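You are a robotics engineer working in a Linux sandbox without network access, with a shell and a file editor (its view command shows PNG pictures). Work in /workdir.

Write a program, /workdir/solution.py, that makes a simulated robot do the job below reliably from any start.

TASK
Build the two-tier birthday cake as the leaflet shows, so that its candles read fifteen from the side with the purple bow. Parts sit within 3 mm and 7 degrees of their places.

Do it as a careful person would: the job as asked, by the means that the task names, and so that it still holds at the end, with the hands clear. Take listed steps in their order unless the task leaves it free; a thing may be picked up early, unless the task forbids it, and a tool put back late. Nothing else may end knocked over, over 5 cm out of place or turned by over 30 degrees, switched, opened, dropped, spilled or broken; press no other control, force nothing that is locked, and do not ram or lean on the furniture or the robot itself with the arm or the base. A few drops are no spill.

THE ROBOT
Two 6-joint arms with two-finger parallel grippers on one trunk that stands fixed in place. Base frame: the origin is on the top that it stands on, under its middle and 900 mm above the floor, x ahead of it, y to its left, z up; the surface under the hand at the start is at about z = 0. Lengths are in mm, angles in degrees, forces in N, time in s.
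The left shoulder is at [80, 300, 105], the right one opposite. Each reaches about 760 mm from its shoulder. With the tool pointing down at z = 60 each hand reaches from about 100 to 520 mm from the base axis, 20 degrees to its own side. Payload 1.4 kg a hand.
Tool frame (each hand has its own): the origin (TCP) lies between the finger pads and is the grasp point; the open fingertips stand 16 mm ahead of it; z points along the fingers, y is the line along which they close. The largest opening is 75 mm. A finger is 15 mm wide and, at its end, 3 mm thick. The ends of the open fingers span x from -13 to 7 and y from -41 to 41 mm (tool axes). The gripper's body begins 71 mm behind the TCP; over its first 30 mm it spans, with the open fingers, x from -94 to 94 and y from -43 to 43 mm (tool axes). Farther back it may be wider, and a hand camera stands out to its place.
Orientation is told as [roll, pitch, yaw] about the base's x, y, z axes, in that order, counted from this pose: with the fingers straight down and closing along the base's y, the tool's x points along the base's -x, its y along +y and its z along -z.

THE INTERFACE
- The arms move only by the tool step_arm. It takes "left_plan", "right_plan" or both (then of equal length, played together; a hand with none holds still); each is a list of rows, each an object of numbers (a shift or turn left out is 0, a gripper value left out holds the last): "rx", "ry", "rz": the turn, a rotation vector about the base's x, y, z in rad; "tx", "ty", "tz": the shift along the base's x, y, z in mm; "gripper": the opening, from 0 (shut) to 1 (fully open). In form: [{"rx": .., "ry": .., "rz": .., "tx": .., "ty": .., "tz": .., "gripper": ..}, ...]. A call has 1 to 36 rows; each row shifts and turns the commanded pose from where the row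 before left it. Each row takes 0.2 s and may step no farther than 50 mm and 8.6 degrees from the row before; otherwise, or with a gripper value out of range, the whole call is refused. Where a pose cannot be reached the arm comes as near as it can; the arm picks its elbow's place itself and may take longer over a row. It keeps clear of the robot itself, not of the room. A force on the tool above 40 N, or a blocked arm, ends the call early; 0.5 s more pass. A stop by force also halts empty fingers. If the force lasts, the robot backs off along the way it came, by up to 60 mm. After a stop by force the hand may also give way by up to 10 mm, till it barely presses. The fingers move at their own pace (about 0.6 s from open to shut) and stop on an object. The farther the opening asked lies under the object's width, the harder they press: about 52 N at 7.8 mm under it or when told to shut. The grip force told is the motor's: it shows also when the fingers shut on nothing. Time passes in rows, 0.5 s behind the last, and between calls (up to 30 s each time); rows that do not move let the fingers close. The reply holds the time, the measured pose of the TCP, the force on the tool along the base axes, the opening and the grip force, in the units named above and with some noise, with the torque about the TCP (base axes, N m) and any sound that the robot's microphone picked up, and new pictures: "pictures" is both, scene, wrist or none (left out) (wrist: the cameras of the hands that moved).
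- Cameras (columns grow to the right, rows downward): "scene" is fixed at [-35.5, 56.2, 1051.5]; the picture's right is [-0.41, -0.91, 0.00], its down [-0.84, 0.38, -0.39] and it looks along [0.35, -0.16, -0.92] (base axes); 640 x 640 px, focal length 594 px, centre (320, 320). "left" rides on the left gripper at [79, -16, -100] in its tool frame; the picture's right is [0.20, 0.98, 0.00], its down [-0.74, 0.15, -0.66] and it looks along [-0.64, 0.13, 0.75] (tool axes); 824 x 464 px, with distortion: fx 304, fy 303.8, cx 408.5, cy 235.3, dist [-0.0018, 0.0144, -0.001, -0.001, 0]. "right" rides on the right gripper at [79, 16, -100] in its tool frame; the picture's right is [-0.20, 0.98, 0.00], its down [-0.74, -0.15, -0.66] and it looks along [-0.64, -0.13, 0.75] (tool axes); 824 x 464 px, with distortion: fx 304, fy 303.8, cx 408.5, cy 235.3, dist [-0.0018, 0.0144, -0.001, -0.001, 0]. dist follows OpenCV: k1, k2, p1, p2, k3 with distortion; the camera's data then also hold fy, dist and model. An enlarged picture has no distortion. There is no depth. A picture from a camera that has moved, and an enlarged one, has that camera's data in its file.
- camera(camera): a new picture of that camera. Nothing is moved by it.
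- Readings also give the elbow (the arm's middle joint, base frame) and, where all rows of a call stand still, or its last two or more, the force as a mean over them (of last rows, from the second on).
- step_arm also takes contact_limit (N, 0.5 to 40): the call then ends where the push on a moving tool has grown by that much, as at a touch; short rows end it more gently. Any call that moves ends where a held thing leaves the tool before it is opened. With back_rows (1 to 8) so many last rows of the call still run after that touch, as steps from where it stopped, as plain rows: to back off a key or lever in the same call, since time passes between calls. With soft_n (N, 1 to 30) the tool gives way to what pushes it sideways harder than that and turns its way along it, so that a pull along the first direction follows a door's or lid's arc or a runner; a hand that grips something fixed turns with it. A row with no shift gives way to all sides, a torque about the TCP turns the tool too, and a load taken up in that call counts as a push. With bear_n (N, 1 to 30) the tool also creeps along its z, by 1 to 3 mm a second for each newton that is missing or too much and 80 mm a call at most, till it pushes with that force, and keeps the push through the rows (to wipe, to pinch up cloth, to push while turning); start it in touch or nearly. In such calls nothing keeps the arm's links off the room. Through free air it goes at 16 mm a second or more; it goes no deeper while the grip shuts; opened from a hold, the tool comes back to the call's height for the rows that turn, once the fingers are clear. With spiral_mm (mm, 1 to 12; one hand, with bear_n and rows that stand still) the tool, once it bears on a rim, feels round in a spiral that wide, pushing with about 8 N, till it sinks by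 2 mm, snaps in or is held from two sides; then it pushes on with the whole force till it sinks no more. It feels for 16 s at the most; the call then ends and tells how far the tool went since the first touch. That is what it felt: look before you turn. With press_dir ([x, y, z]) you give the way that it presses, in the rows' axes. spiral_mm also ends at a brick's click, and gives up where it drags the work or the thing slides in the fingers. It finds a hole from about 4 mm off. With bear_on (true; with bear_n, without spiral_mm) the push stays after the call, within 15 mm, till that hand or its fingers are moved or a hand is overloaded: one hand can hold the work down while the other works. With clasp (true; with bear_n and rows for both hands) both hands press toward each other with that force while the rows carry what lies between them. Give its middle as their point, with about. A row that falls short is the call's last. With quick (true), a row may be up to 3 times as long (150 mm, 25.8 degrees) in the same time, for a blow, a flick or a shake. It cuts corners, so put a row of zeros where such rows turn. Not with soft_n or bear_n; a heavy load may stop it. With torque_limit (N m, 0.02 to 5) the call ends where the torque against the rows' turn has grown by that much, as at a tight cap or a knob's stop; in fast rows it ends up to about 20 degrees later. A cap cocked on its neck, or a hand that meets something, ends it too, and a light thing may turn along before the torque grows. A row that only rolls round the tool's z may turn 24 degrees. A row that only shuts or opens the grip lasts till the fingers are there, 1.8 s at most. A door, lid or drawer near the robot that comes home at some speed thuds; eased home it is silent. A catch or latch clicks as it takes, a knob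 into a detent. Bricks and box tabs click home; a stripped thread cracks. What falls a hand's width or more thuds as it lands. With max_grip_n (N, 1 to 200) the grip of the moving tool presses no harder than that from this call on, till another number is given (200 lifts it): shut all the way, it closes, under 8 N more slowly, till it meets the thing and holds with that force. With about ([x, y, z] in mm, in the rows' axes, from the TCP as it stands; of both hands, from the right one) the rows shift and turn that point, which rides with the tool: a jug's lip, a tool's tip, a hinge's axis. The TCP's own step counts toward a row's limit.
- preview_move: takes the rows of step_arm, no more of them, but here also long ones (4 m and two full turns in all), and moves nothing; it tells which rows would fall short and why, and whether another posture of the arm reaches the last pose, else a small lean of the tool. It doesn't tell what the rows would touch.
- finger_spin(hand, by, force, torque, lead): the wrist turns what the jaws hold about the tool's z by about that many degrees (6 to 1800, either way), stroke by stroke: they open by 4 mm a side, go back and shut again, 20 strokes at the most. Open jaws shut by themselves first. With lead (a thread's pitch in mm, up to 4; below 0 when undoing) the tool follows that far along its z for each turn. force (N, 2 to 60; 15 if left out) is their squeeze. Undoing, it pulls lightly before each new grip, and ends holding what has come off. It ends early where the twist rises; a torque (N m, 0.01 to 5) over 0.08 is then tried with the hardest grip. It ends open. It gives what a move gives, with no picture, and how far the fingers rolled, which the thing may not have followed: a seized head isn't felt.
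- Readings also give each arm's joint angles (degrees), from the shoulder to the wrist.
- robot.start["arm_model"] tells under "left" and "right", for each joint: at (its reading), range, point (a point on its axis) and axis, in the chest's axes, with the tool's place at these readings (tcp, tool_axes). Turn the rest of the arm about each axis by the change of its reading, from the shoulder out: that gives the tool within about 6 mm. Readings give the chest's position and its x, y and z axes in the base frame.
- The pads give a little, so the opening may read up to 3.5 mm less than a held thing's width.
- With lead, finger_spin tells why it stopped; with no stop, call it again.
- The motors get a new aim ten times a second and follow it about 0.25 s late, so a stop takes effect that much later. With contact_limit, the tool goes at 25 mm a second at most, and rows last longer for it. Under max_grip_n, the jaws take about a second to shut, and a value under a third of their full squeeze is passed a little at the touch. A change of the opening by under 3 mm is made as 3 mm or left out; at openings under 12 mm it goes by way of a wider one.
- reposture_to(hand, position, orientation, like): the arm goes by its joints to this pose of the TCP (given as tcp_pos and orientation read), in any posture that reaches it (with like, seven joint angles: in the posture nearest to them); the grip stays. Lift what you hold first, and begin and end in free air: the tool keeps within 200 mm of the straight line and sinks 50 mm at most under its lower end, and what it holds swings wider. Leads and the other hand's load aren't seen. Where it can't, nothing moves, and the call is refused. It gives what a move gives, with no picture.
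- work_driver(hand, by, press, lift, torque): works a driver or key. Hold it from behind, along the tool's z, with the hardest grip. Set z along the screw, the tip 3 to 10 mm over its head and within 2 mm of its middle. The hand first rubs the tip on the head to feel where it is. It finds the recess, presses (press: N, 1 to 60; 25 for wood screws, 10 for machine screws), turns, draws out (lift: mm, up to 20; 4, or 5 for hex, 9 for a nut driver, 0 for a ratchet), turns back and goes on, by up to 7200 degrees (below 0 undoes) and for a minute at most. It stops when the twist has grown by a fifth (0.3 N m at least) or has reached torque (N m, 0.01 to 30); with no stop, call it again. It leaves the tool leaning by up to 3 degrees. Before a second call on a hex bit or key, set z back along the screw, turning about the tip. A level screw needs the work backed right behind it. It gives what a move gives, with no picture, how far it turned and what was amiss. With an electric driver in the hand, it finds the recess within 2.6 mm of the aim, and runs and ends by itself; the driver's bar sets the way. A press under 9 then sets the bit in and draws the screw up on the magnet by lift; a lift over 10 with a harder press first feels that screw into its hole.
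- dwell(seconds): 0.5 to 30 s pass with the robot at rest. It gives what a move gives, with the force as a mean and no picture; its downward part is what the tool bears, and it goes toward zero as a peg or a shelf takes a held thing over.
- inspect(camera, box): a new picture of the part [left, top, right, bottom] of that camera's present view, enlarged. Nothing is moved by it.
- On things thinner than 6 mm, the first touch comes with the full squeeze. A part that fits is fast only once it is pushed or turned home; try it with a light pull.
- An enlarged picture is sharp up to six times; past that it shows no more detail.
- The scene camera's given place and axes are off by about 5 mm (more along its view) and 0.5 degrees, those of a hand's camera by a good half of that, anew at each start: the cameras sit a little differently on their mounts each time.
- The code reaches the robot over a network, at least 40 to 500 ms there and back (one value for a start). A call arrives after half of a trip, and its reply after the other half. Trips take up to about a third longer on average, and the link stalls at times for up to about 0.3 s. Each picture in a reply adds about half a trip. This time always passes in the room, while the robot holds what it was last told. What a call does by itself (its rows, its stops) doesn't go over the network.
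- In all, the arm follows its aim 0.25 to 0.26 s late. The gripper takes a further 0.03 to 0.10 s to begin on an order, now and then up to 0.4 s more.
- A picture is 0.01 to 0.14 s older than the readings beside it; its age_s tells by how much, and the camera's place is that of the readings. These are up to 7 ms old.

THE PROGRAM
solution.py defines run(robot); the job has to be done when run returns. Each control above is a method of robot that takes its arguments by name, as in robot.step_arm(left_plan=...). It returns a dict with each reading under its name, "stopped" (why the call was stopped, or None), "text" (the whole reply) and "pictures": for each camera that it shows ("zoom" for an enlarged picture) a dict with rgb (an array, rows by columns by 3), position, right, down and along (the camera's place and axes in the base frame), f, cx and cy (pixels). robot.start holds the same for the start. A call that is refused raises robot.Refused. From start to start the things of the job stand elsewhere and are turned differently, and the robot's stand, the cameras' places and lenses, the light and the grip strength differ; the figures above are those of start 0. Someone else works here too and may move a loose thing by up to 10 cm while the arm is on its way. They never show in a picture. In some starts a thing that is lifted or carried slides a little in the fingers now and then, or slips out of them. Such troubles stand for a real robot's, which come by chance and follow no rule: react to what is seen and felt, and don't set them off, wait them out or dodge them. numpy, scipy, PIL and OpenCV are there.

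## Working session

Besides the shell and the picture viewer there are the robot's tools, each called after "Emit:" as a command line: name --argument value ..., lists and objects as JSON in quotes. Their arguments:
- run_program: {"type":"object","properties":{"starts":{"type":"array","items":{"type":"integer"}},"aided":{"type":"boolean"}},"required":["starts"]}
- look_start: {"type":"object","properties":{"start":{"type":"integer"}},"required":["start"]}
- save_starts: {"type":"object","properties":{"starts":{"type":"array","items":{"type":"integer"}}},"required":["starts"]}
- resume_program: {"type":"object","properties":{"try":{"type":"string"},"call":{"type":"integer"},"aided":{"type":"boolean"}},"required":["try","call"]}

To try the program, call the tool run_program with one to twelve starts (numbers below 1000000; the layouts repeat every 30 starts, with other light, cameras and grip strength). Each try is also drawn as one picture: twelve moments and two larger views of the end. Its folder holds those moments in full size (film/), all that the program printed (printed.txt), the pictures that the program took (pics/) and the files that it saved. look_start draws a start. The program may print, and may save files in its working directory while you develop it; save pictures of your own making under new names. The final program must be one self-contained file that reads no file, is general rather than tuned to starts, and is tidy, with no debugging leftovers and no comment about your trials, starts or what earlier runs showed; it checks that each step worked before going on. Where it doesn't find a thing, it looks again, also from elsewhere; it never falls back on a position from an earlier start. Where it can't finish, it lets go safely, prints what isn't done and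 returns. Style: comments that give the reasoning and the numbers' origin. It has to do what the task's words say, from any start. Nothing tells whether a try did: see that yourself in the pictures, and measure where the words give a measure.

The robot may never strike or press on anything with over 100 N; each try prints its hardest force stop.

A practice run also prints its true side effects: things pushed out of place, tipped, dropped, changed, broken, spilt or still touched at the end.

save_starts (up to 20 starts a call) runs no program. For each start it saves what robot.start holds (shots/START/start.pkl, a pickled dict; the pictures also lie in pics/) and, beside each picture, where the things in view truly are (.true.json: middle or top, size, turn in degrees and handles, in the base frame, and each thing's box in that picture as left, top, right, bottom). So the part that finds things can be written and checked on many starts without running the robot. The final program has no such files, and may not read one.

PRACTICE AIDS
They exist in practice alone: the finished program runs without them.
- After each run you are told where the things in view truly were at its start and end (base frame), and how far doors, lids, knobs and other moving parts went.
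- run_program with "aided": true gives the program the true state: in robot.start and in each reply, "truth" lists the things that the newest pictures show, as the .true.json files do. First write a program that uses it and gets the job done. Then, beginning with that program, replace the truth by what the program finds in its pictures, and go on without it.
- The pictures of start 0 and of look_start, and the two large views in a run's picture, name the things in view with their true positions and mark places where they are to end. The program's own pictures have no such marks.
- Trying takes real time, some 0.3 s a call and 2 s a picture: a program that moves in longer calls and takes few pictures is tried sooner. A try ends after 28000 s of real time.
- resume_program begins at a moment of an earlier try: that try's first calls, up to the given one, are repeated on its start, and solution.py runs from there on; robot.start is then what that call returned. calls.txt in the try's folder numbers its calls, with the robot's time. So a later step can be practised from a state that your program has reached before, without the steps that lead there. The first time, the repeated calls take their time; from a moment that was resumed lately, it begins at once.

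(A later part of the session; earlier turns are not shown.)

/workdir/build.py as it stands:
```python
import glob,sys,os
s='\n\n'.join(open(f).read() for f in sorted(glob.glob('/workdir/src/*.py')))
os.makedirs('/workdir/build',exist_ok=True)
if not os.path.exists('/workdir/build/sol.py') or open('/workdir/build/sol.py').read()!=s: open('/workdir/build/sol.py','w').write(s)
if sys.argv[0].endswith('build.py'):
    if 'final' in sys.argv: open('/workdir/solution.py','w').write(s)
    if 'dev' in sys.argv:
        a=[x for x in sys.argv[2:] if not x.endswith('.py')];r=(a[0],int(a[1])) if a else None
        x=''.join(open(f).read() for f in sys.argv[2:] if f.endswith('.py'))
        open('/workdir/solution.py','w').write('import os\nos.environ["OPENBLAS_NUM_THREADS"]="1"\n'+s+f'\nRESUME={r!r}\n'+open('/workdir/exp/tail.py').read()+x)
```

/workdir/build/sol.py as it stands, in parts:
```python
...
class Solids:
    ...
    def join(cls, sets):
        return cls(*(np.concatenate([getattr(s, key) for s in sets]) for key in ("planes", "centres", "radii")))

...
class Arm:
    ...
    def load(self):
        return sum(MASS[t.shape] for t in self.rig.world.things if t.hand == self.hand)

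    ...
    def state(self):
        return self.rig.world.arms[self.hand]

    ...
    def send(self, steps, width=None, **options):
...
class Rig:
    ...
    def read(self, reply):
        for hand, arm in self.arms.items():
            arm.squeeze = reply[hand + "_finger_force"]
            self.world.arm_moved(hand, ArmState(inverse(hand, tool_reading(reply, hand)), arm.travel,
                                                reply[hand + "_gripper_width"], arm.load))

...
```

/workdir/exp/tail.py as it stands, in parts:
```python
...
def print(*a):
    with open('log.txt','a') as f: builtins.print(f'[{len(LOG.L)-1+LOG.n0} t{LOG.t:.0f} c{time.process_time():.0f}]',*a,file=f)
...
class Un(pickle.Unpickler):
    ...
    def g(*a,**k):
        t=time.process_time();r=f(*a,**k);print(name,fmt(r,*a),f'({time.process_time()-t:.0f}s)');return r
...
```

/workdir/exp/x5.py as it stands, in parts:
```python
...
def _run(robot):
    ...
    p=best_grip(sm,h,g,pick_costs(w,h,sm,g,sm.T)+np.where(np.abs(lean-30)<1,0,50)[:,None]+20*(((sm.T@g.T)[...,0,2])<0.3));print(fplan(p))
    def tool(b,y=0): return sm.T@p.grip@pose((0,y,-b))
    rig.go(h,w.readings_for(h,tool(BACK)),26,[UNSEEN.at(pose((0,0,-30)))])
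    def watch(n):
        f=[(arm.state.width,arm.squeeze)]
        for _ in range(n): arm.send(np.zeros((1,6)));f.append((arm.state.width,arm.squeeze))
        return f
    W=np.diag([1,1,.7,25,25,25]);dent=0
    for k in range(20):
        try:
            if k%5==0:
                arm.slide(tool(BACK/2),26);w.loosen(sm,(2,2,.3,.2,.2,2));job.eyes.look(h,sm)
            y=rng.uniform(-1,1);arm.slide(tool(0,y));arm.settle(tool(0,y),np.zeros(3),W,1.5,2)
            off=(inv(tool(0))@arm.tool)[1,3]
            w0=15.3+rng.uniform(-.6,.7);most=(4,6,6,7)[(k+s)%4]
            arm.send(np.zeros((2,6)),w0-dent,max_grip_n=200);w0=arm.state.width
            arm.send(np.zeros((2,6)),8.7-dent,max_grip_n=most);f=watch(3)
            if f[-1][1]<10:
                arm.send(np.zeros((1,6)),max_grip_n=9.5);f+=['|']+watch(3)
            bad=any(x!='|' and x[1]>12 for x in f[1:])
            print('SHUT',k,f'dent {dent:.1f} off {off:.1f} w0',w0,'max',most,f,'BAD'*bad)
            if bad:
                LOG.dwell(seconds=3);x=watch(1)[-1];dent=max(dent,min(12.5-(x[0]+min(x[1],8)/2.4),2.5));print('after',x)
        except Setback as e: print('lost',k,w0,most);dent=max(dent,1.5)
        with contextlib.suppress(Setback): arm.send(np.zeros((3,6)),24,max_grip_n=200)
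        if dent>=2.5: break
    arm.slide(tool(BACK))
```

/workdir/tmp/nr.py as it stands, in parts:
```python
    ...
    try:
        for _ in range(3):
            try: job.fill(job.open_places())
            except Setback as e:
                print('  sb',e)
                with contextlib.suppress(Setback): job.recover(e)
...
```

```bash
cd /workdir; python3 - <<'EOF'
import pickle
for s in range(96,108):
    L=pickle.load(open(f'/workdir/runs/019_start{s}/log.pkl','rb'))
    i=next((i for i,(n,k,r) in enumerate(L) if r.get('stopped')),None)
    if i is None: continue
    print('==',s)
    j=max(j for j in range(i+1) if L[j][1].get('max_grip_n')==200)
    for n,k,r in L[j:i+2]:
        rows=k.get('right_plan',[]);g=[round(x['gripper']*75,1) for x in rows if 'gripper' in x]
        print('  ',r['time'],len(rows),g,k.get('max_grip_n'),r['right_gripper_width'],r['right_finger_force'],(r['stopped'] or '')[:50])
EOF
```

```text
== 96
   172.6 2 [14.8] 200 14.8 0.0 
   173.6 2 [8.5] 4 11.5 4.5 
   174.3 1 [] None 11.2 3.3 
   175.1 1 [] None 11.2 2.5 
   175.9 1 [] None 10.1 19.6 
   179.4 0 [] None 9.4 0.1 
   179.9 1 [] None 9.4 0.0 stopped in row 1 (right hand): the held thing left
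   181.2 3 [24.0] 200 24.5 0.1 
== 97
   129.6 2 [14.8] 200 14.4 0.1 
   131.1 2 [8.7] 4 11.2 4.7 
   132.2 1 [] None 11.0 2.4 
   133.3 1 [] None 9.7 21.9 
   135.0 1 [] None 9.9 2.6 stopped in row 1 (right hand): the held thing left
   136.7 3 [24.0] 200 23.9 0.2 
== 98
   133.9 2 [14.0] 200 14.3 0.0 
   135.3 2 [7.5] 6 10.5 28.1 
   136.1 1 [] None 9.0 19.0 
   137.4 1 [] None 6.2 56.9 stopped in row 1 (right hand): the held thing left
   138.8 3 [24.0] 200 23.9 0.1 
== 99
   102.2 2 [15.4] 200 15.4 0.1 
   104.5 2 [8.7] 6 9.6 3.6 
   105.3 1 [] None 9.6 4.3 
   106.2 1 [] None 9.6 4.2 
   107.0 1 [] None 9.6 3.7 
   108.3 1 [] 9.5 9.4 9.3 
   109.5 1 [] None 7.2 56.7 stopped in row 1 (right hand): the held thing left
   110.9 3 [24.0] 200 23.8 0.0 
== 100
   109.2 2 [15.5] 200 15.3 0.0 
   110.4 2 [8.7] 6 10.5 20.1 
   112.0 1 [] None 7.2 58.5 stopped in row 1 (right hand): the held thing left
   113.6 3 [24.0] 200 24.2 0.1 
== 101
   124.4 2 [15.2] 200 14.8 0.1 
   125.6 2 [8.7] 4 11.6 4.5 
   126.6 1 [] None 11.2 2.3 
   127.7 1 [] None 9.5 19.3 
   129.2 1 [] None 5.4 58.8 stopped in row 1 (right hand): the held thing left
   130.8 3 [24.0] 200 23.6 0.1 
== 102
   340.9 2 [15.0] 200 14.7 0.1 
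   342.4 2 [8.7] 4 11.2 3.0 
   343.9 1 [] None 9.4 15.8 
   345.4 1 [] None 11.9 0.0 stopped in row 1 (right hand): the held thing left
   347.0 3 [24.0] 200 24.5 0.0 
== 103
   114.6 2 [14.8] 200 14.5 0.0 
   116.0 2 [8.7] 6 11.3 5.0 
   117.6 1 [] None 9.7 22.0 
   118.7 1 [] None 8.7 16.2 
   120.0 1 [] None 7.1 52.4 stopped in row 1 (right hand): the held thing left
   121.7 3 [24.0] 200 24.2 0.0 
== 104
   173.2 2 [15.8] 200 15.6 0.1 
   175.5 2 [8.7] 6 8.4 49.5 
   176.2 1 [] None 11.1 4.4 stopped in row 1 (right hand): the held thing left
   177.8 3 [24.0] 200 24.6 0.0 
== 105
   123.6 2 [15.4] 200 15.2 0.3 
   124.8 2 [8.7] 4 10.4 18.9 
   126.3 1 [] None 8.4 56.3 
   126.9 1 [] None 6.8 47.0 stopped in row 1 (right hand): the held thing left
   128.6 3 [24.0] 200 24.4 0.1 
== 106
   80.7 2 [14.8] 200 14.5 0.0 
   82.0 2 [8.7] 6 11.6 4.9 
   83.4 1 [] None 9.9 19.0 
   84.8 1 [] None 7.3 51.6 stopped in row 1 (right hand): the held thing left
   86.1 3 [24.0] 200 23.8 0.1 
== 107
   168.5 2 [14.5] 200 14.2 0.0 
   169.9 2 [8.3] 6 11.0 4.8 
   171.4 1 [] None 9.4 17.2 
   172.7 1 [] None 7.0 51.2 stopped in row 1 (right hand): the held thing left
   174.3 3 [24.0] 200 24.2 0.1 
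```

```bash
cd /workdir; python3 - <<'EOF'
s=open('exp/x5.py').read()
s=s.replace("w0=15.3+rng.uniform(-.6,.7);most=(4,6,6,7)[(k+s)%4]","most=(5,6)[k%2];ask=(0,8.5)[s%2];ww=rng.uniform(15.8,16.3)")
s=s.replace("arm.send(np.zeros((2,6)),w0-dent,max_grip_n=200);w0=arm.state.width","""for _ in range(3):
                arm.send(np.zeros((2,6)),ww,max_grip_n=200);w0=arm.state.width
                if 15.45<w0<16.75: break
                ww+=.5*(16-w0);arm.send(np.zeros((2,6)),21)""")
s=s.replace("8.7-dent,max","ask,max").replace("f'dent {dent:.1f} off","f'ask {ask} off").replace("dent=max(dent,1.5)","dent=3").replace("range(20)","range(22)")
s=s.replace("dent=max(dent,min(12.5-(x[0]+min(x[1],8)/2.4),2.5));print","dent=3*(x[0]<9.2);print")
open('exp/x5.py','w').write(s)
EOF
python3 build.py dev exp/x5.py
```

```text
(no output)
```

Emit:
run_program --starts '[108,109,110,111,112,113,114,115,116,117,118,119]' --aided true

```text
start 108: the program ran to its end; ended at 178 s after 131 calls; force stops 0; side effects: cake top tier broken; picture: runs/020_start108/film.png
truly, at the start (base frame, mm): large pink cake middle [298.0, -30.0, 40.0], turned -178.0 degrees; white cake pillar middle [409.0, 302.0, 33.0], turned 84.0 degrees; white cake pillar middle [465.0, 459.0, 12.0], turned -175.0 degrees; white cake pillar middle [546.0, 153.0, 57.0], turned -2.0 degrees; white cake pillar middle [325.0, 211.0, 57.0], turned -138.0 degrees; red rose pick middle [424.0, 267.0, 25.0], turned -26.0 degrees; red rose pick middle [617.0, 202.0, 11.0], turned -67.0 degrees; yellow rose pick middle [313.0, 265.0, 21.0], turned -63.0 degrees; yellow rose pick middle [433.0, 181.0, 21.0], turned 33.0 degrees; small pink cake middle [320.0, -327.0, 73.0], turned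 -86.0 degrees; purple one candle middle [171.0, -272.0, 44.0], turned -86.0 degrees; gold crown topper middle [231.0, -460.0, 45.0], turned 40.0 degrees; dark trimmings board middle [418.0, 255.0, 22.0], turned -90.0 degrees; water bottle cap middle [382.0, 412.0, 7.0], turned -90.0 degrees; dark tier board middle [276.0, -350.0, 15.0], turned -86.0 degrees; leaflet middle [554.0, -144.0, 133.0], turned -92.0 degrees
truly, at the end (base frame, mm): large pink cake middle [298.0, -30.0, 40.0], turned -178.0 degrees; white cake pillar middle [409.0, 302.0, 33.0], turned 84.0 degrees; white cake pillar middle [465.0, 459.0, 12.0], turned -175.0 degrees; white cake pillar middle [546.0, 153.0, 57.0], turned -2.0 degrees; white cake pillar middle [325.0, 211.0, 57.0], turned -138.0 degrees; red rose pick middle [424.0, 267.0, 25.0], turned -26.0 degrees; red rose pick middle [617.0, 202.0, 11.0], turned -67.0 degrees; yellow rose pick middle [313.0, 265.0, 21.0], turned -63.0 degrees; yellow rose pick middle [433.0, 181.0, 21.0], turned 33.0 degrees; small pink cake middle [321.0, -326.0, 73.0], turned -87.0 degrees; purple one candle middle [171.0, -272.0, 44.0], turned -86.0 degrees; purple five candle middle [176.0, -347.0, 44.0], turned -86.0 degrees; gold crown topper middle [231.0, -460.0, 45.0], turned 40.0 degrees; dark tier board middle [276.0, -350.0, 15.0], turned -86.0 degrees; leaflet middle [554.0, -144.0, 133.0], turned -92.0 degrees; purple mug middle [592.0, -440.0, 46.0], turned -22.0 degrees
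[129 t175 c4] after (6.0, 5.0) | setbacks 0

start 109: the program ran to its end; ended at 168 s after 105 calls; force stops 0; side effects: cake top tier broken; picture: runs/020_start109/film.png
truly, at the start (base frame, mm): large pink cake middle [305.0, -159.0, 40.0], turned -85.0 degrees; white cake pillar middle [305.0, 147.0, 57.0], turned 144.0 degrees; white cake pillar middle [552.0, 245.0, 57.0], turned 23.0 degrees; white cake pillar middle [420.0, 142.0, 57.0], turned 139.0 degrees; white cake pillar middle [305.0, 211.0, 57.0], turned 171.0 degrees; red rose pick middle [601.0, 65.0, 22.0], turned -129.0 degrees; red rose pick middle [394.0, 93.0, 34.0], turned 85.0 degrees; yellow rose pick middle [310.0, -1.0, 15.0], turned 27.0 degrees; yellow rose pick middle [304.0, 104.0, 21.0], turned -10.0 degrees; small pink cake middle [337.0, -479.0, 73.0], turned -89.0 degrees; purple five candle middle [192.0, -491.0, 44.0], turned -89.0 degrees; gold crown topper middle [117.0, -471.0, 14.0], turned 84.0 degrees; water bottle cap middle [382.0, 312.0, 7.0], turned -90.0 degrees; leaflet middle [548.0, -220.0, 133.0], turned -90.0 degrees; dark trimmings board middle [418.0, 155.0, 22.0], turned -90.0 degrees; dark tier board middle [292.0, -499.0, 15.0], turned -89.0 degrees
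truly, at the end (base frame, mm): large pink cake middle [305.0, -159.0, 40.0], turned -85.0 degrees; white cake pillar middle [305.0, 147.0, 57.0], turned 144.0 degrees; white cake pillar middle [552.0, 245.0, 57.0], turned 23.0 degrees; white cake pillar middle [420.0, 142.0, 57.0], turned 139.0 degrees; white cake pillar middle [305.0, 211.0, 57.0], turned 171.0 degrees; red rose pick middle [601.0, 65.0, 22.0], turned -129.0 degrees; red rose pick middle [394.0, 93.0, 34.0], turned 85.0 degrees; yellow rose pick middle [310.0, -1.0, 15.0], turned 27.0 degrees; yellow rose pick middle [304.0, 104.0, 21.0], turned -10.0 degrees; small pink cake middle [338.0, -479.0, 73.0], turned -90.0 degrees; purple one candle middle [191.0, -416.0, 44.0], turned -89.0 degrees; purple five candle middle [192.0, -491.0, 44.0], turned -89.0 degrees; gold crown topper middle [117.0, -471.0, 14.0], turned 84.0 degrees; dark tier board middle [292.0, -499.0, 15.0], turned -89.0 degrees; leaflet middle [548.0, -220.0, 133.0], turned -90.0 degrees; purple mug middle [683.0, -567.0, 46.0], turned 7.0 degrees
[103 t165 c5] lost 6 15.5 5 | setbacks 1

start 110: the program ran to its end; ended at 354 s after 274 calls; force stops 0; side effects: cake top tier broken; picture: runs/020_start110/film.png
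truly, at the start (base frame, mm): large pink cake middle [272.0, -149.0, 40.0], turned 95.0 degrees; white cake pillar middle [387.0, -37.0, 12.0], turned 36.0 degrees; white cake pillar middle [530.0, 209.0, 57.0], turned -13.0 degrees; white cake pillar middle [296.0, 197.0, 57.0], turned -142.0 degrees; white cake pillar middle [412.0, 179.0, 57.0], turned -130.0 degrees; red rose pick middle [502.0, 3.0, 22.0], turned -87.0 degrees; red rose pick middle [210.0, 20.0, 22.0], turned -146.0 degrees; yellow rose pick middle [229.0, 66.0, 11.0], turned -175.0 degrees; yellow rose pick middle [434.0, 45.0, 25.0], turned 63.0 degrees; small pink cake middle [332.0, -411.0, 73.0], turned -88.0 degrees; purple one candle middle [184.0, -353.0, 44.0], turned -88.0 degrees; purple five candle middle [187.0, -428.0, 44.0], turned -88.0 degrees; gold crown topper middle [118.0, -560.0, 14.0], turned 2.0 degrees; water bottle cap middle [382.0, 312.0, 7.0], turned -90.0 degrees; leaflet middle [558.0, -237.0, 133.0], turned -90.0 degrees; dark trimmings board middle [418.0, 155.0, 22.0], turned -90.0 degrees
truly, at the end (base frame, mm): large pink cake middle [272.0, -149.0, 40.0], turned 95.0 degrees; white cake pillar middle [387.0, -37.0, 12.0], turned 36.0 degrees; white cake pillar middle [530.0, 209.0, 57.0], turned -13.0 degrees; white cake pillar middle [296.0, 197.0, 57.0], turned -142.0 degrees; white cake pillar middle [412.0, 179.0, 57.0], turned -130.0 degrees; red rose pick middle [502.0, 3.0, 22.0], turned -87.0 degrees; red rose pick middle [210.0, 20.0, 22.0], turned -146.0 degrees; yellow rose pick middle [229.0, 66.0, 11.0], turned -175.0 degrees; yellow rose pick middle [434.0, 45.0, 25.0], turned 63.0 degrees; small pink cake middle [335.0, -412.0,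 73.0], turned -90.0 degrees; purple five candle middle [187.0, -428.0, 44.0], turned -88.0 degrees; gold crown topper middle [118.0, -560.0, 14.0], turned 2.0 degrees; dark tier board middle [288.0, -433.0, 15.0], turned -88.0 degrees; leaflet middle [558.0, -237.0, 133.0], turned -90.0 degrees; purple mug middle [607.0, -622.0, 46.0], turned -12.0 degrees; water bottle cap middle [382.0, 312.0, 7.0], turned -90.0 degrees
[272 t351 c6] after (6.3, 6.9) | setbacks 0

start 111: the program ran to its end; ended at 129 s after 74 calls; force stops 0; side effects: cake top tier broken; picture: runs/020_start111/film.png
truly, at the start (base frame, mm): large pink cake middle [267.0, -27.0, 40.0], turned -96.0 degrees; white cake pillar middle [302.0, 223.0, 57.0], turned 43.0 degrees; white cake pillar middle [411.0, 279.0, 33.0], turned -98.0 degrees; white cake pillar middle [317.0, 160.0, 57.0], turned 179.0 degrees; red rose pick middle [419.0, 341.0, 32.0], turned 123.0 degrees; red rose pick middle [547.0, 261.0, 32.0], turned 25.0 degrees; yellow rose pick middle [551.0, 156.0, 32.0], turned 4.0 degrees; yellow rose pick middle [407.0, 203.0, 21.0], turned -90.0 degrees; small pink cake middle [325.0, -313.0, 73.0], turned -86.0 degrees; purple one candle middle [176.0, -258.0, 44.0], turned -86.0 degrees; purple five candle middle [181.0, -333.0, 44.0], turned -86.0 degrees; gold crown topper middle [207.0, -176.0, 14.0], turned 159.0 degrees; dark trimmings board middle [418.0, 255.0, 22.0], turned -90.0 degrees; water bottle cap middle [382.0, 412.0, 7.0], turned -90.0 degrees; dark tier board middle [282.0, -336.0, 15.0], turned -86.0 degrees; leaflet middle [554.0, -140.0, 133.0], turned -92.0 degrees
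truly, at the end (base frame, mm): large pink cake middle [267.0, -27.0, 40.0], turned -96.0 degrees; white cake pillar middle [270.0, 383.0, 47.0], turned 133.0 degrees; white cake pillar middle [302.0, 223.0, 57.0], turned 43.0 degrees; white cake pillar middle [411.0, 279.0, 33.0], turned -98.0 degrees; white cake pillar middle [317.0, 160.0, 57.0], turned 179.0 degrees; red rose pick middle [419.0, 341.0, 32.0], turned 123.0 degrees; red rose pick middle [547.0, 261.0, 32.0], turned 25.0 degrees; yellow rose pick middle [551.0, 156.0, 32.0], turned 4.0 degrees; yellow rose pick middle [407.0, 203.0, 21.0], turned -90.0 degrees; small pink cake middle [325.0, -314.0, 73.0], turned -87.0 degrees; purple one candle middle [176.0, -258.0, 44.0], turned -86.0 degrees; purple five candle middle [181.0, -333.0, 44.0], turned -86.0 degrees; gold crown topper middle [207.0, -176.0, 14.0], turned 159.0 degrees; dark tier board middle [282.0, -336.0, 15.0], turned -86.0 degrees; leaflet middle [554.0, -140.0, 133.0], turned -92.0 degrees; purple mug middle [630.0, -465.0, 46.0], turned 16.0 degrees
[72 t125 c5] lost 3 16.3 6 | setbacks 1

start 112: the program ran to its end; ended at 246 s after 172 calls; force stops 0; side effects: cake top tier broken; picture: runs/020_start112/film.png
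truly, at the start (base frame, mm): large pink cake middle [255.0, -159.0, 40.0], turned -93.0 degrees; white cake pillar middle [292.0, 194.0, 57.0], turned -9.0 degrees; white cake pillar middle [466.0, 335.0, 12.0], turned -179.0 degrees; white cake pillar middle [303.0, 248.0, 57.0], turned -179.0 degrees; white cake pillar middle [307.0, 70.0, 57.0], turned 73.0 degrees; red rose pick middle [399.0, 74.0, 32.0], turned 92.0 degrees; yellow rose pick middle [271.0, 114.0, 17.0], turned 30.0 degrees; yellow rose pick middle [516.0, 165.0, 32.0], turned 44.0 degrees; small pink cake middle [338.0, -425.0, 73.0], turned -90.0 degrees; purple one candle middle [193.0, -361.0, 44.0], turned -90.0 degrees; purple five candle middle [193.0, -435.0, 44.0], turned -90.0 degrees; gold crown topper middle [168.0, -565.0, 45.0], turned 146.0 degrees; water bottle cap middle [382.0, 312.0, 7.0], turned -90.0 degrees; dark trimmings board middle [418.0, 155.0, 22.0], turned -90.0 degrees; leaflet middle [557.0, -207.0, 133.0], turned -90.0 degrees; dark tier board middle [293.0, -445.0, 15.0], turned -90.0 degrees
truly, at the end (base frame, mm): large pink cake middle [255.0, -159.0, 40.0], turned -93.0 degrees; white cake pillar middle [292.0, 194.0, 57.0], turned -9.0 degrees; white cake pillar middle [466.0, 335.0, 12.0], turned -179.0 degrees; white cake pillar middle [303.0, 248.0, 57.0], turned -179.0 degrees; white cake pillar middle [307.0, 70.0, 57.0], turned 73.0 degrees; red rose pick middle [399.0, 74.0, 32.0], turned 92.0 degrees; yellow rose pick middle [516.0, 165.0, 32.0], turned 44.0 degrees; small pink cake middle [339.0, -425.0, 73.0], turned -91.0 degrees; purple one candle middle [193.0, -361.0, 44.0], turned -90.0 degrees; purple five candle middle [193.0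, -436.0, 44.0], turned -90.0 degrees; gold crown topper middle [168.0, -565.0, 45.0], turned 146.0 degrees; dark tier board middle [293.0, -445.0, 15.0], turned -90.0 degrees; leaflet middle [557.0, -207.0, 133.0], turned -90.0 degrees; water bottle cap middle [382.0, 312.0, 7.0], turned -90.0 degrees; purple mug middle [697.0, -586.0, 46.0], turned 28.0 degrees; zested lime middle [730.0, -360.0, 27.0], turned -159.0 degrees
[170 t243 c5] after (7.0, 9.0) | setbacks 0

start 113: the program ran to its end; ended at 106 s after 58 calls; force stops 0; side effects: cake top tier broken; picture: runs/020_start113/film.png
truly, at the start (base frame, mm): large pink cake middle [223.0, -29.0, 40.0], turned -97.0 degrees; white cake pillar middle [431.0, 169.0, 57.0], turned -49.0 degrees; white cake pillar middle [535.0, 349.0, 57.0], turned 57.0 degrees; white cake pillar middle [396.0, 295.0, 57.0], turned -110.0 degrees; white cake pillar middle [528.0, 66.0, 15.0], turned -2.0 degrees; red rose pick middle [612.0, 329.0, 11.0], turned -79.0 degrees; red rose pick middle [534.0, 175.0, 32.0], turned 156.0 degrees; yellow rose pick middle [328.0, 232.0, 34.0], turned -92.0 degrees; yellow rose pick middle [293.0, 296.0, 21.0], turned 7.0 degrees; small pink cake middle [321.0, -324.0, 73.0], turned -87.0 degrees; purple one candle middle [172.0, -268.0, 44.0], turned -87.0 degrees; purple five candle middle [176.0, -343.0, 44.0], turned -87.0 degrees; gold crown topper middle [179.0, -397.0, 45.0], turned -17.0 degrees; dark trimmings board middle [418.0, 255.0, 22.0], turned -90.0 degrees; water bottle cap middle [382.0, 412.0, 7.0], turned -90.0 degrees; dark tier board middle [277.0, -347.0, 15.0], turned -87.0 degrees
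truly, at the end (base frame, mm): large pink cake middle [223.0, -29.0, 40.0], turned -97.0 degrees; white cake pillar middle [431.0, 169.0, 57.0], turned -49.0 degrees; white cake pillar middle [535.0, 349.0, 57.0], turned 57.0 degrees; white cake pillar middle [396.0, 295.0, 57.0], turned -110.0 degrees; white cake pillar middle [528.0, 66.0, 15.0], turned -2.0 degrees; red rose pick middle [612.0, 329.0, 11.0], turned -79.0 degrees; red rose pick middle [534.0, 175.0, 32.0], turned 156.0 degrees; yellow rose pick middle [328.0, 232.0, 34.0], turned -92.0 degrees; yellow rose pick middle [293.0, 296.0, 21.0], turned 7.0 degrees; small pink cake middle [320.0, -324.0, 73.0], turned -87.0 degrees; purple five candle middle [176.0, -343.0, 44.0], turned -87.0 degrees; gold crown topper middle [179.0, -397.0, 45.0], turned -17.0 degrees; dark tier board middle [277.0, -347.0, 15.0], turned -87.0 degrees; leaflet middle [550.0, -118.0, 133.0], turned -90.0 degrees; purple mug middle [648.0, -476.0, 46.0], turned 13.0 degrees; water bottle cap middle [382.0, 412.0, 7.0], turned -90.0 degrees
[56 t103 c4] lost 2 16.7 5 | setbacks 1

start 114: the program ran to its end; ended at 89 s after 43 calls; force stops 0; side effects: cake top tier broken; picture: runs/020_start114/film.png
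truly, at the start (base frame, mm): large pink cake middle [250.0, -147.0, 40.0], turned -88.0 degrees; white cake pillar middle [440.0, 245.0, 57.0], turned -3.0 degrees; white cake pillar middle [554.0, 225.0, 57.0], turned -92.0 degrees; white cake pillar middle [418.0, 62.0, 57.0], turned 47.0 degrees; white cake pillar middle [510.0, 83.0, 57.0], turned -146.0 degrees; red rose pick middle [534.0, 98.0, 32.0], turned 134.0 degrees; red rose pick middle [277.0, -38.0, 28.0], turned -86.0 degrees; yellow rose pick middle [157.0, 164.0, 15.0], turned -159.0 degrees; yellow rose pick middle [448.0, 73.0, 32.0], turned -79.0 degrees; small pink cake middle [322.0, -441.0, 73.0], turned -83.0 degrees; purple one candle middle [171.0, -395.0, 44.0], turned -83.0 degrees; purple five candle middle [180.0, -469.0, 44.0], turned -83.0 degrees; gold crown topper middle [337.0, -319.0, 20.0], turned 12.0 degrees; water bottle cap middle [382.0, 312.0, 7.0], turned -90.0 degrees; leaflet middle [555.0, -214.0, 133.0], turned -92.0 degrees; dark trimmings board middle [418.0, 155.0, 22.0], turned -90.0 degrees
truly, at the end (base frame, mm): large pink cake middle [250.0, -147.0, 40.0], turned -88.0 degrees; white cake pillar middle [440.0, 245.0, 57.0], turned -3.0 degrees; white cake pillar middle [554.0, 225.0, 57.0], turned -92.0 degrees; white cake pillar middle [418.0, 62.0, 57.0], turned 47.0 degrees; white cake pillar middle [510.0, 83.0, 57.0], turned -146.0 degrees; red rose pick middle [534.0, 98.0, 32.0], turned 134.0 degrees; red rose pick middle [277.0, -38.0, 28.0], turned -86.0 degrees; yellow rose pick middle [157.0, 164.0, 15.0], turned -159.0 degrees; yellow rose pick middle [448.0, 73.0, 32.0], turned -79.0 degrees; small pink cake middle [323.0, -441.0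, 73.0], turned -83.0 degrees; purple one candle middle [171.0, -395.0, 44.0], turned -83.0 degrees; purple five candle middle [180.0, -469.0, 44.0], turned -83.0 degrees; gold crown topper middle [337.0, -319.0, 20.0], turned 13.0 degrees; dark tier board middle [280.0, -466.0, 15.0], turned -83.0 degrees; leaflet middle [555.0, -214.0, 133.0], turned -92.0 degrees; water bottle cap middle [382.0, 312.0, 7.0], turned -90.0 degrees
[41 t86 c4] after (7.5, 9.0) | setbacks 0

start 115: the program ran to its end; ended at 81 s after 35 calls; force stops 0; side effects: cake top tier broken; picture: runs/020_start115/film.png
truly, at the start (base frame, mm): large pink cake middle [283.0, -154.0, 40.0], turned -88.0 degrees; white cake pillar middle [479.0, 294.0, 47.0], turned -73.0 degrees; white cake pillar middle [519.0, 52.0, 57.0], turned -127.0 degrees; white cake pillar middle [567.0, 146.0, 47.0], turned -133.0 degrees; red rose pick middle [435.0, 164.0, 25.0], turned 42.0 degrees; yellow rose pick middle [407.0, 49.0, 21.0], turned 72.0 degrees; yellow rose pick middle [432.0, 275.0, 25.0], turned -102.0 degrees; small pink cake middle [335.0, -412.0, 73.0], turned -92.0 degrees; purple one candle middle [192.0, -343.0, 44.0], turned -92.0 degrees; purple five candle middle [190.0, -418.0, 44.0], turned -92.0 degrees; gold crown topper middle [187.0, -605.0, 14.0], turned 155.0 degrees; water bottle cap middle [382.0, 312.0, 7.0], turned -90.0 degrees; leaflet middle [548.0, -220.0, 133.0], turned -90.0 degrees; dark trimmings board middle [418.0, 155.0, 22.0], turned -90.0 degrees; dark tier board middle [290.0, -430.0, 15.0], turned -92.0 degrees; water bottle middle [678.0, 204.0, 106.0], turned -98.0 degrees
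truly, at the end (base frame, mm): large pink cake middle [283.0, -154.0, 40.0], turned -88.0 degrees; white cake pillar middle [479.0, 294.0, 47.0], turned -73.0 degrees; white cake pillar middle [313.0, 215.0, 57.0], turned 155.0 degrees; white cake pillar middle [567.0, 146.0, 47.0], turned -133.0 degrees; red rose pick middle [635.0, 159.0, 11.0], turned -19.0 degrees; red rose pick middle [435.0, 164.0, 25.0], turned 42.0 degrees; yellow rose pick middle [407.0, 49.0, 21.0], turned 72.0 degrees; yellow rose pick middle [432.0, 275.0, 25.0], turned -102.0 degrees; small pink cake middle [336.0, -412.0, 73.0], turned -92.0 degrees; purple one candle middle [192.0, -343.0, 44.0], turned -92.0 degrees; purple five candle middle [190.0, -418.0, 44.0], turned -92.0 degrees; gold crown topper middle [187.0, -605.0, 14.0], turned 155.0 degrees; dark tier board middle [290.0, -430.0, 15.0], turned -92.0 degrees; leaflet middle [548.0, -220.0, 133.0], turned -90.0 degrees; purple mug middle [648.0, -642.0, 46.0], turned -6.0 degrees; zested lime middle [730.0, -360.0, 27.0], turned -159.0 degrees
[33 t78 c4] lost 0 15.7 5 | setbacks 1

start 116: the program ran to its end; ended at 120 s after 73 calls; force stops 0; side effects: cake top tier broken; picture: runs/020_start116/film.png
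truly, at the start (base frame, mm): large pink cake middle [213.0, 5.0, 40.0], turned -88.0 degrees; white cake pillar middle [416.0, 383.0, 57.0], turned -2.0 degrees; white cake pillar middle [568.0, 242.0, 47.0], turned 75.0 degrees; white cake pillar middle [552.0, 411.0, 57.0], turned -138.0 degrees; red rose pick middle [658.0, 396.0, 11.0], turned -92.0 degrees; red rose pick middle [299.0, 342.0, 34.0], turned 10.0 degrees; yellow rose pick middle [410.0, 365.0, 32.0], turned -27.0 degrees; yellow rose pick middle [316.0, 368.0, 21.0], turned 26.0 degrees; small pink cake middle [326.0, -308.0, 73.0], turned -86.0 degrees; purple one candle middle [176.0, -255.0, 44.0], turned -86.0 degrees; purple five candle middle [182.0, -330.0, 44.0], turned -86.0 degrees; gold crown topper middle [272.0, -199.0, 20.0], turned -169.0 degrees; dark trimmings board middle [418.0, 305.0, 22.0], turned -90.0 degrees; dark tier board middle [282.0, -331.0, 15.0], turned -86.0 degrees; water bottle cap middle [382.0, 462.0, 7.0], turned -90.0 degrees; purple mug middle [624.0, -406.0, 46.0], turned -18.0 degrees
truly, at the end (base frame, mm): large pink cake middle [213.0, 5.0, 40.0], turned -88.0 degrees; white cake pillar middle [416.0, 383.0, 57.0], turned -2.0 degrees; white cake pillar middle [568.0, 242.0, 47.0], turned 75.0 degrees; white cake pillar middle [520.0, 198.0, 57.0], turned -162.0 degrees; white cake pillar middle [552.0, 411.0, 57.0], turned -138.0 degrees; red rose pick middle [658.0, 396.0, 11.0], turned -92.0 degrees; red rose pick middle [299.0, 342.0, 34.0], turned 10.0 degrees; yellow rose pick middle [410.0, 365.0, 32.0], turned -27.0 degrees; yellow rose pick middle [316.0, 368.0, 21.0], turned 26.0 degrees; small pink cake middle [326.0, -308.0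, 73.0], turned -86.0 degrees; purple one candle middle [176.0, -255.0, 44.0], turned -86.0 degrees; purple five candle middle [182.0, -330.0, 44.0], turned -86.0 degrees; gold crown topper middle [272.0, -199.0, 20.0], turned -169.0 degrees; dark tier board middle [282.0, -331.0, 15.0], turned -86.0 degrees; leaflet middle [553.0, -77.0, 133.0], turned -91.0 degrees; purple mug middle [624.0, -406.0, 46.0], turned -18.0 degrees
[71 t118 c4] after (5.8, 4.7) | setbacks 0

start 117: the program ran to its end; ended at 176 s after 120 calls; force stops 0; side effects: cake top tier broken; picture: runs/020_start117/film.png
truly, at the start (base frame, mm): large pink cake middle [259.0, -166.0, 40.0], turned -94.0 degrees; white cake pillar middle [285.0, 158.0, 57.0], turned -171.0 degrees; white cake pillar middle [539.0, 16.0, 47.0], turned 172.0 degrees; white cake pillar middle [312.0, 246.0, 57.0], turned 88.0 degrees; white cake pillar middle [392.0, 119.0, 57.0], turned 151.0 degrees; red rose pick middle [403.0, 205.0, 21.0], turned 75.0 degrees; red rose pick middle [262.0, 26.0, 25.0], turned 74.0 degrees; yellow rose pick middle [522.0, 121.0, 32.0], turned 40.0 degrees; yellow rose pick middle [582.0, 394.0, 11.0], turned 171.0 degrees; small pink cake middle [335.0, -424.0, 73.0], turned -92.0 degrees; purple one candle middle [192.0, -356.0, 44.0], turned -92.0 degrees; purple five candle middle [190.0, -431.0, 44.0], turned -92.0 degrees; gold crown topper middle [128.0, -514.0, 19.0], turned 84.0 degrees; water bottle cap middle [382.0, 312.0, 7.0], turned -90.0 degrees; leaflet middle [549.0, -226.0, 133.0], turned -91.0 degrees; dark trimmings board middle [418.0, 155.0, 22.0], turned -90.0 degrees
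truly, at the end (base frame, mm): large pink cake middle [259.0, -166.0, 40.0], turned -94.0 degrees; white cake pillar middle [285.0, 158.0, 57.0], turned -171.0 degrees; white cake pillar middle [539.0, 16.0, 47.0], turned 172.0 degrees; white cake pillar middle [312.0, 246.0, 57.0], turned 88.0 degrees; white cake pillar middle [392.0, 119.0, 57.0], turned 151.0 degrees; red rose pick middle [403.0, 205.0, 21.0], turned 75.0 degrees; red rose pick middle [262.0, 26.0, 25.0], turned 74.0 degrees; yellow rose pick middle [522.0, 121.0, 32.0], turned 40.0 degrees; yellow rose pick middle [582.0, 394.0, 11.0], turned 171.0 degrees; small pink cake middle [335.0, -424.0, 73.0], turned -91.0 degrees; purple one candle middle [192.0, -356.0, 44.0], turned -92.0 degrees; purple five candle middle [190.0, -431.0, 44.0], turned -92.0 degrees; gold crown topper middle [128.0, -514.0, 19.0], turned 84.0 degrees; dark tier board middle [290.0, -443.0, 15.0], turned -92.0 degrees; leaflet middle [549.0, -226.0, 133.0], turned -91.0 degrees; purple mug middle [676.0, -526.0, 46.0], turned 5.0 degrees
[118 t173 c5] lost 7 16.6 6 | setbacks 1

start 118: the program ran to its end; ended at 85 s after 39 calls; force stops 0; side effects: cake top tier broken; picture: runs/020_start118/film.png
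truly, at the start (base frame, mm): large pink cake middle [276.0, -125.0, 40.0], turned -88.0 degrees; white cake pillar middle [313.0, 87.0, 57.0], turned 64.0 degrees; white cake pillar middle [512.0, 172.0, 57.0], turned 56.0 degrees; white cake pillar middle [299.0, 182.0, 57.0], turned 124.0 degrees; white cake pillar middle [612.0, 140.0, 12.0], turned 91.0 degrees; red rose pick middle [398.0, 214.0, 32.0], turned 96.0 degrees; red rose pick middle [409.0, 126.0, 32.0], turned 25.0 degrees; yellow rose pick middle [531.0, 338.0, 11.0], turned -179.0 degrees; yellow rose pick middle [639.0, 88.0, 15.0], turned 139.0 degrees; small pink cake middle [339.0, -407.0, 73.0], turned -90.0 degrees; purple one candle middle [194.0, -342.0, 44.0], turned -90.0 degrees; gold crown topper middle [209.0, -540.0, 45.0], turned 22.0 degrees; water bottle cap middle [382.0, 312.0, 7.0], turned -90.0 degrees; leaflet middle [555.0, -256.0, 133.0], turned -90.0 degrees; dark trimmings board middle [418.0, 155.0, 22.0], turned -90.0 degrees; dark tier board middle [294.0, -427.0, 15.0], turned -90.0 degrees
truly, at the end (base frame, mm): large pink cake middle [276.0, -125.0, 40.0], turned -88.0 degrees; white cake pillar middle [313.0, 87.0, 57.0], turned 64.0 degrees; white cake pillar middle [512.0, 172.0, 57.0], turned 56.0 degrees; white cake pillar middle [299.0, 182.0, 57.0], turned 124.0 degrees; white cake pillar middle [612.0, 140.0, 12.0], turned 91.0 degrees; red rose pick middle [398.0, 214.0, 32.0], turned 96.0 degrees; red rose pick middle [409.0, 126.0, 32.0], turned 25.0 degrees; yellow rose pick middle [531.0, 338.0, 11.0], turned -179.0 degrees; yellow rose pick middle [639.0, 88.0, 15.0], turned 139.0 degrees; small pink cake middle [340.0, -406.0, 73.0],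 turned -90.0 degrees; purple one candle middle [194.0, -342.0, 44.0], turned -90.0 degrees; purple five candle middle [194.0, -417.0, 44.0], turned -90.0 degrees; gold crown topper middle [209.0, -540.0, 45.0], turned 22.0 degrees; dark tier board middle [294.0, -427.0, 15.0], turned -90.0 degrees; leaflet middle [555.0, -256.0, 133.0], turned -90.0 degrees; purple mug middle [588.0, -621.0, 46.0], turned -26.0 degrees
[37 t82 c4] after (6.8, 6.2) | setbacks 0

start 119: the program ran to its end; ended at 124 s after 58 calls; force stops 0; side effects: cake top tier broken; picture: runs/020_start119/film.png
truly, at the start (base frame, mm): large pink cake middle [231.0, -54.0, 40.0], turned 81.0 degrees; white cake pillar middle [538.0, 326.0, 57.0], turned 75.0 degrees; white cake pillar middle [430.0, 174.0, 57.0], turned -131.0 degrees; white cake pillar middle [270.0, 125.0, 47.0], turned 25.0 degrees; white cake pillar middle [326.0, 294.0, 57.0], turned -33.0 degrees; red rose pick middle [431.0, 252.0, 32.0], turned 160.0 degrees; red rose pick middle [345.0, -7.0, 15.0], turned 153.0 degrees; yellow rose pick middle [682.0, 149.0, 11.0], turned 29.0 degrees; yellow rose pick middle [271.0, 198.0, 17.0], turned -104.0 degrees; small pink cake middle [335.0, -342.0, 73.0], turned -90.0 degrees; purple one candle middle [190.0, -278.0, 44.0], turned -90.0 degrees; gold crown topper middle [310.0, -470.0, 45.0], turned -12.0 degrees; dark trimmings board middle [418.0, 255.0, 22.0], turned -90.0 degrees; water bottle cap middle [382.0, 412.0, 7.0], turned -90.0 degrees; dark tier board middle [290.0, -363.0, 15.0], turned -90.0 degrees; leaflet middle [554.0, -140.0, 133.0], turned -88.0 degrees
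truly, at the end (base frame, mm): large pink cake middle [231.0, -54.0, 40.0], turned 81.0 degrees; white cake pillar middle [538.0, 326.0, 57.0], turned 75.0 degrees; white cake pillar middle [430.0, 174.0, 57.0], turned -131.0 degrees; white cake pillar middle [270.0, 125.0, 47.0], turned 25.0 degrees; white cake pillar middle [326.0, 294.0, 57.0], turned -33.0 degrees; red rose pick middle [431.0, 252.0, 32.0], turned 160.0 degrees; red rose pick middle [345.0, -7.0, 15.0], turned 153.0 degrees; yellow rose pick middle [682.0, 149.0, 11.0], turned 29.0 degrees; yellow rose pick middle [271.0, 198.0, 17.0], turned -104.0 degrees; small pink cake middle [336.0, -342.0, 73.0], turned -90.0 degrees; purple one candle middle [190.0, -278.0, 44.0], turned -90.0 degrees; purple five candle middle [190.0, -353.0, 44.0], turned -90.0 degrees; gold crown topper middle [310.0, -471.0, 45.0], turned -13.0 degrees; dark tier board middle [290.0, -363.0, 15.0], turned -90.0 degrees; leaflet middle [554.0, -140.0, 133.0], turned -88.0 degrees; purple mug middle [585.0, -483.0, 46.0], turned 30.0 degrees
[56 t120 c4] lost 2 15.7 5 | setbacks 1
```

```bash
cd /workdir; cat > tmp/gx.py <<'EOF'
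import pickle,sys,glob
for d in sorted(glob.glob(f'/workdir/runs/{sys.argv[1]}_start*')):
    L=pickle.load(open(d+'/log.pkl','rb'));out=[];cur=None
    for i,(n,k,r) in enumerate(L):
        if n not in('step_arm','dwell'): continue
        rows=k.get('right_plan',[]);g=[round(x['gripper']*75,1) for x in rows if 'gripper' in x];m=k.get('max_grip_n')
        if g and g[0]<12 and i>25: 
            if cur is None: cur=f"w0 {L[i-1][2]['right_gripper_width']}";t0=L[i-1][2]['time']
        if g and g[0]>20 and cur: out.append(cur);cur=None
        if cur: cur+=(f" |{g[0] if g else ''},{m}" if m or g else '')+f" {r['right_gripper_width']}/{r['right_finger_force']:.0f}"+('!' if r['stopped'] else '')
    print('==',d[-3:],len(out));print('\n'.join(out[-int(sys.argv[2]):]))
EOF
python3 tmp/gx.py 020 9
```

```text
== 108 9
w0 16.5 |0.0,5 11.5/4 11.2/4 11.2/4 11.2/4 |,9.5 10.5/7 10.2/5 10.0/8 9.8/8
w0 15.8 |0.0,6 9.8/4 9.8/5 10.0/4 10.0/5 |,9.5 9.5/9 9.5/9 9.5/8 9.5/8
w0 15.5 |0.0,5 10.0/3 10.0/3 10.0/3 10.0/3 |,9.5 10.0/10 9.5/8 9.5/7 9.5/8
w0 16.5 |0.0,6 10.5/3 10.5/2 10.5/3 10.5/2 |,9.5 10.0/8 9.8/7 9.8/7 9.8/6
w0 15.8 |0.0,5 10.2/4 10.2/4 10.5/4 10.5/4 |,9.5 10.0/8 9.8/7 9.8/6 9.5/6
w0 15.5 |0.0,6 10.5/5 10.2/4 10.2/4 10.2/4 |,9.5 10.0/8 9.8/7 9.5/6 9.5/6
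w0 15.5 |0.0,5 10.2/3 10.2/4 10.2/3 10.2/3 |,9.5 9.8/8 9.8/7 9.5/7 9.5/6
w0 15.5 |0.0,6 10.0/4 10.0/3 10.0/3 10.0/3 |,9.5 9.8/9 9.5/8 9.5/7 9.5/8
w0 15.5 |0.0,5 9.5/32 8.0/26 7.5/21 7.0/20 6.0/51 6.0/5
== 109 7
w0 16.0 |8.5,5 10.8/4 11.0/4 11.0/4 11.0/4 |,9.5 10.1/6 10.1/6 9.9/6 9.9/5
w0 15.8 |8.5,6 10.4/3 10.4/3 10.4/3 10.3/3 |,9.5 9.7/8 9.7/7 9.5/7 9.5/7
w0 15.7 |8.5,5 10.1/3 10.1/3 10.1/3 10.1/3 |,9.5 9.7/8 9.5/8 9.5/8 9.4/6
w0 16.4 |8.5,6 10.6/3 10.4/2 10.4/2 10.4/2 |,9.5 10.1/9 9.7/7 9.5/6 9.5/6
w0 16.6 |8.5,5 10.6/4 10.6/3 10.6/4 10.6/4 |,9.5 9.9/7 9.7/6 9.7/6 9.7/6
w0 15.7 |8.5,6 10.1/2 10.1/3 10.3/3 10.3/3 |,9.5 9.7/8 9.5/7 9.5/7 9.5/7
w0 15.5 |8.5,5 9.5/5!
== 110 21
w0 16.2 |0.0,5 9.5/3 9.5/4 9.5/5 9.5/4 |,9.5 9.2/9 9.0/8 9.0/8 9.0/8
w0 16.0 |0.0,6 9.9/2 10.0/4 10.0/3 10.0/3 |,9.5 9.5/10 9.2/8 9.2/6 9.2/6
w0 16.2 |0.0,5 9.9/2 9.9/2 10.0/2 10.0/2 |,9.5 9.4/8 9.2/8 9.2/7 9.2/6
w0 16.2 |0.0,6 10.2/4 10.2/4 10.2/4 10.0/4 |,9.5 9.5/9 9.4/7 9.2/6 9.2/7
w0 16.2 |0.0,5 10.0/3 10.0/3 10.0/3 10.0/2 |,9.5 9.4/8 9.2/7 9.2/6 9.2/7
w0 16.2 |0.0,6 10.0/4 10.0/3 10.0/3 10.0/3 |,9.5 9.4/9 9.2/8 9.2/7 9.2/7
w0 16.2 |0.0,5 10.0/3 10.0/3 10.0/2 10.0/3 |,9.5 9.4/8 9.2/8 9.2/7 9.2/7
w0 16.2 |0.0,6 9.0/2 9.4/4 9.4/4 9.4/4 |,9.5 9.0/10 8.8/9 8.8/9 8.8/9
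w0 16.0 |0.0,5 8.7/31 7.5/24 7.0/20 6.6/19 6.3/7 6.3/7
== 111 4
w0 15.8 |8.5,5 10.5/6 10.4/5 10.4/4 10.4/5 |,9.5 9.9/8 9.9/8 9.9/7 9.7/7
w0 15.6 |8.5,6 10.0/2 10.4/4 10.2/4 10.2/3 |,9.5 9.7/8 9.5/7 9.5/6 9.5/6
w0 15.5 |8.5,5 10.4/17 9.7/3 9.9/4 9.9/4 |,9.5 9.5/9 9.4/8 9.4/7 9.4/7
w0 16.3 |8.5,6 11.1/4 9.4/17 7.1/50!
== 112 12
w0 15.6 |0.0,6 10.4/3 10.4/4 10.4/3 10.4/4 |,9.5 10.1/8 9.8/7 9.7/7 9.7/7
w0 15.7 |0.0,5 10.4/4 10.3/4 10.3/3 10.2/4 |,9.5 9.8/8 9.6/7 9.6/7 9.6/6
w0 16.6 |0.0,6 10.0/3 10.1/3 10.1/3 10.1/4 |,9.5 9.8/9 9.6/7 9.6/7 9.6/8
w0 16.6 |0.0,5 10.7/3 10.7/3 10.7/3 10.7/3 |,9.5 10.3/8 10.0/7 9.8/6 9.8/5
w0 15.8 |0.0,6 10.2/3 10.2/3 10.2/3 10.2/3 |,9.5 9.8/8 9.6/8 9.6/7 9.6/7
w0 16.6 |0.0,5 10.7/3 10.7/2 10.7/2 10.7/2 |,9.5 10.3/9 10.0/6 9.8/6 9.8/6
w0 15.8 |0.0,6 10.3/2 10.3/3 10.3/3 10.4/3 |,9.5 9.8/8 9.7/8 9.7/6 9.7/6
w0 15.7 |0.0,5 10.4/4 10.3/4 10.3/4 10.3/4 |,9.5 10.0/8 9.7/7 9.6/6 9.6/7
w0 16.6 |0.0,6 11.0/8 10.6/6 10.3/5 10.2/4 |,9.5 9.1/24 8.2/20 7.7/17 7.0/8 7.0/9 7.0/9
== 113 3
w0 16.0 |8.5,5 10.5/3 10.5/3 10.5/2 10.5/3 |,9.5 9.9/8 9.7/8 9.7/6 9.7/7
w0 15.6 |8.5,6 9.4/3 9.5/4 9.7/5 9.7/5 |,9.5 9.7/5 9.7/5 9.7/5 9.7/5
w0 16.7 |8.5,5 8.8/29 9.5/3!
== 114 1
w0 15.9 |0.0,5 11.2/7 10.8/5 10.7/4 10.7/3 |,9.5 8.8/19 8.1/48 7.4/8 7.5/9 7.5/8 7.5/9
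== 115 1
w0 15.7 |8.5,5 8.6/23 11.3/0!
== 116 4
w0 16.0 |0.0,5 10.4/3 10.4/3 10.4/2 10.4/3 |,9.5 9.9/7 9.5/8 9.5/7 9.5/6
w0 16.7 |0.0,6 10.4/4 10.4/4 10.4/4 10.2/4 |,9.5 9.9/8 9.5/8 9.5/7 9.5/7
w0 16.5 |0.0,5 9.0/2 8.7/4 8.7/5 8.8/6 |,9.5 8.5/9 8.3/8 8.3/9 8.3/8
w0 16.3 |0.0,6 10.0/7 9.7/5 9.5/4 8.0/27 6.0/16 5.8/5
== 117 8
w0 15.5 |8.5,5 10.4/4 10.4/4 10.4/4 10.4/4 |,9.5 10.1/8 9.7/7 9.7/7 9.7/7
w0 15.8 |8.5,6 10.4/3 10.4/3 10.4/3 10.4/3 |,9.5 10.1/8 9.7/7 9.7/7 9.7/7
w0 15.5 |8.5,5 10.1/3 10.1/4 10.4/3 10.4/3 |,9.5 9.7/7 9.7/7 9.7/7 9.7/7
w0 15.5 |8.5,6 10.1/3 10.1/3 10.1/3 10.4/4 |,9.5 9.7/8 9.7/7 9.7/7 9.7/6
w0 15.5 |8.5,5 10.4/3 10.4/2 10.4/3 10.4/3 |,9.5 10.1/8 9.7/7 9.7/7 9.7/6
w0 15.8 |8.5,6 10.1/3 10.4/4 10.4/3 10.4/4 |,9.5 10.1/8 9.7/7 9.7/6 9.7/6
w0 16.6 |8.5,5 10.8/2 10.8/3 10.8/2 10.8/2 |,9.5 10.1/7 10.1/7 10.1/6 9.7/8
w0 16.6 |8.5,6 11.2/8 10.8/6 10.4/5 10.4/4 |,9.5 9.4/24 10.1/31!
== 118 1
w0 16.0 |0.0,5 8.8/26 8.0/22 7.2/19 7.2/17 6.8/6 6.8/6
== 119 3
w0 15.7 |8.5,5 10.5/4 10.5/4 10.5/4 10.8/4 |,9.5 10.1/8 9.8/7 9.8/6 9.8/6
w0 15.7 |8.5,6 9.4/3 9.4/5 9.4/5 9.4/5 |,9.5 9.4/5 9.4/4 9.4/5 9.4/6
w0 15.7 |8.5,5 10.1/17 7.0/57!
```

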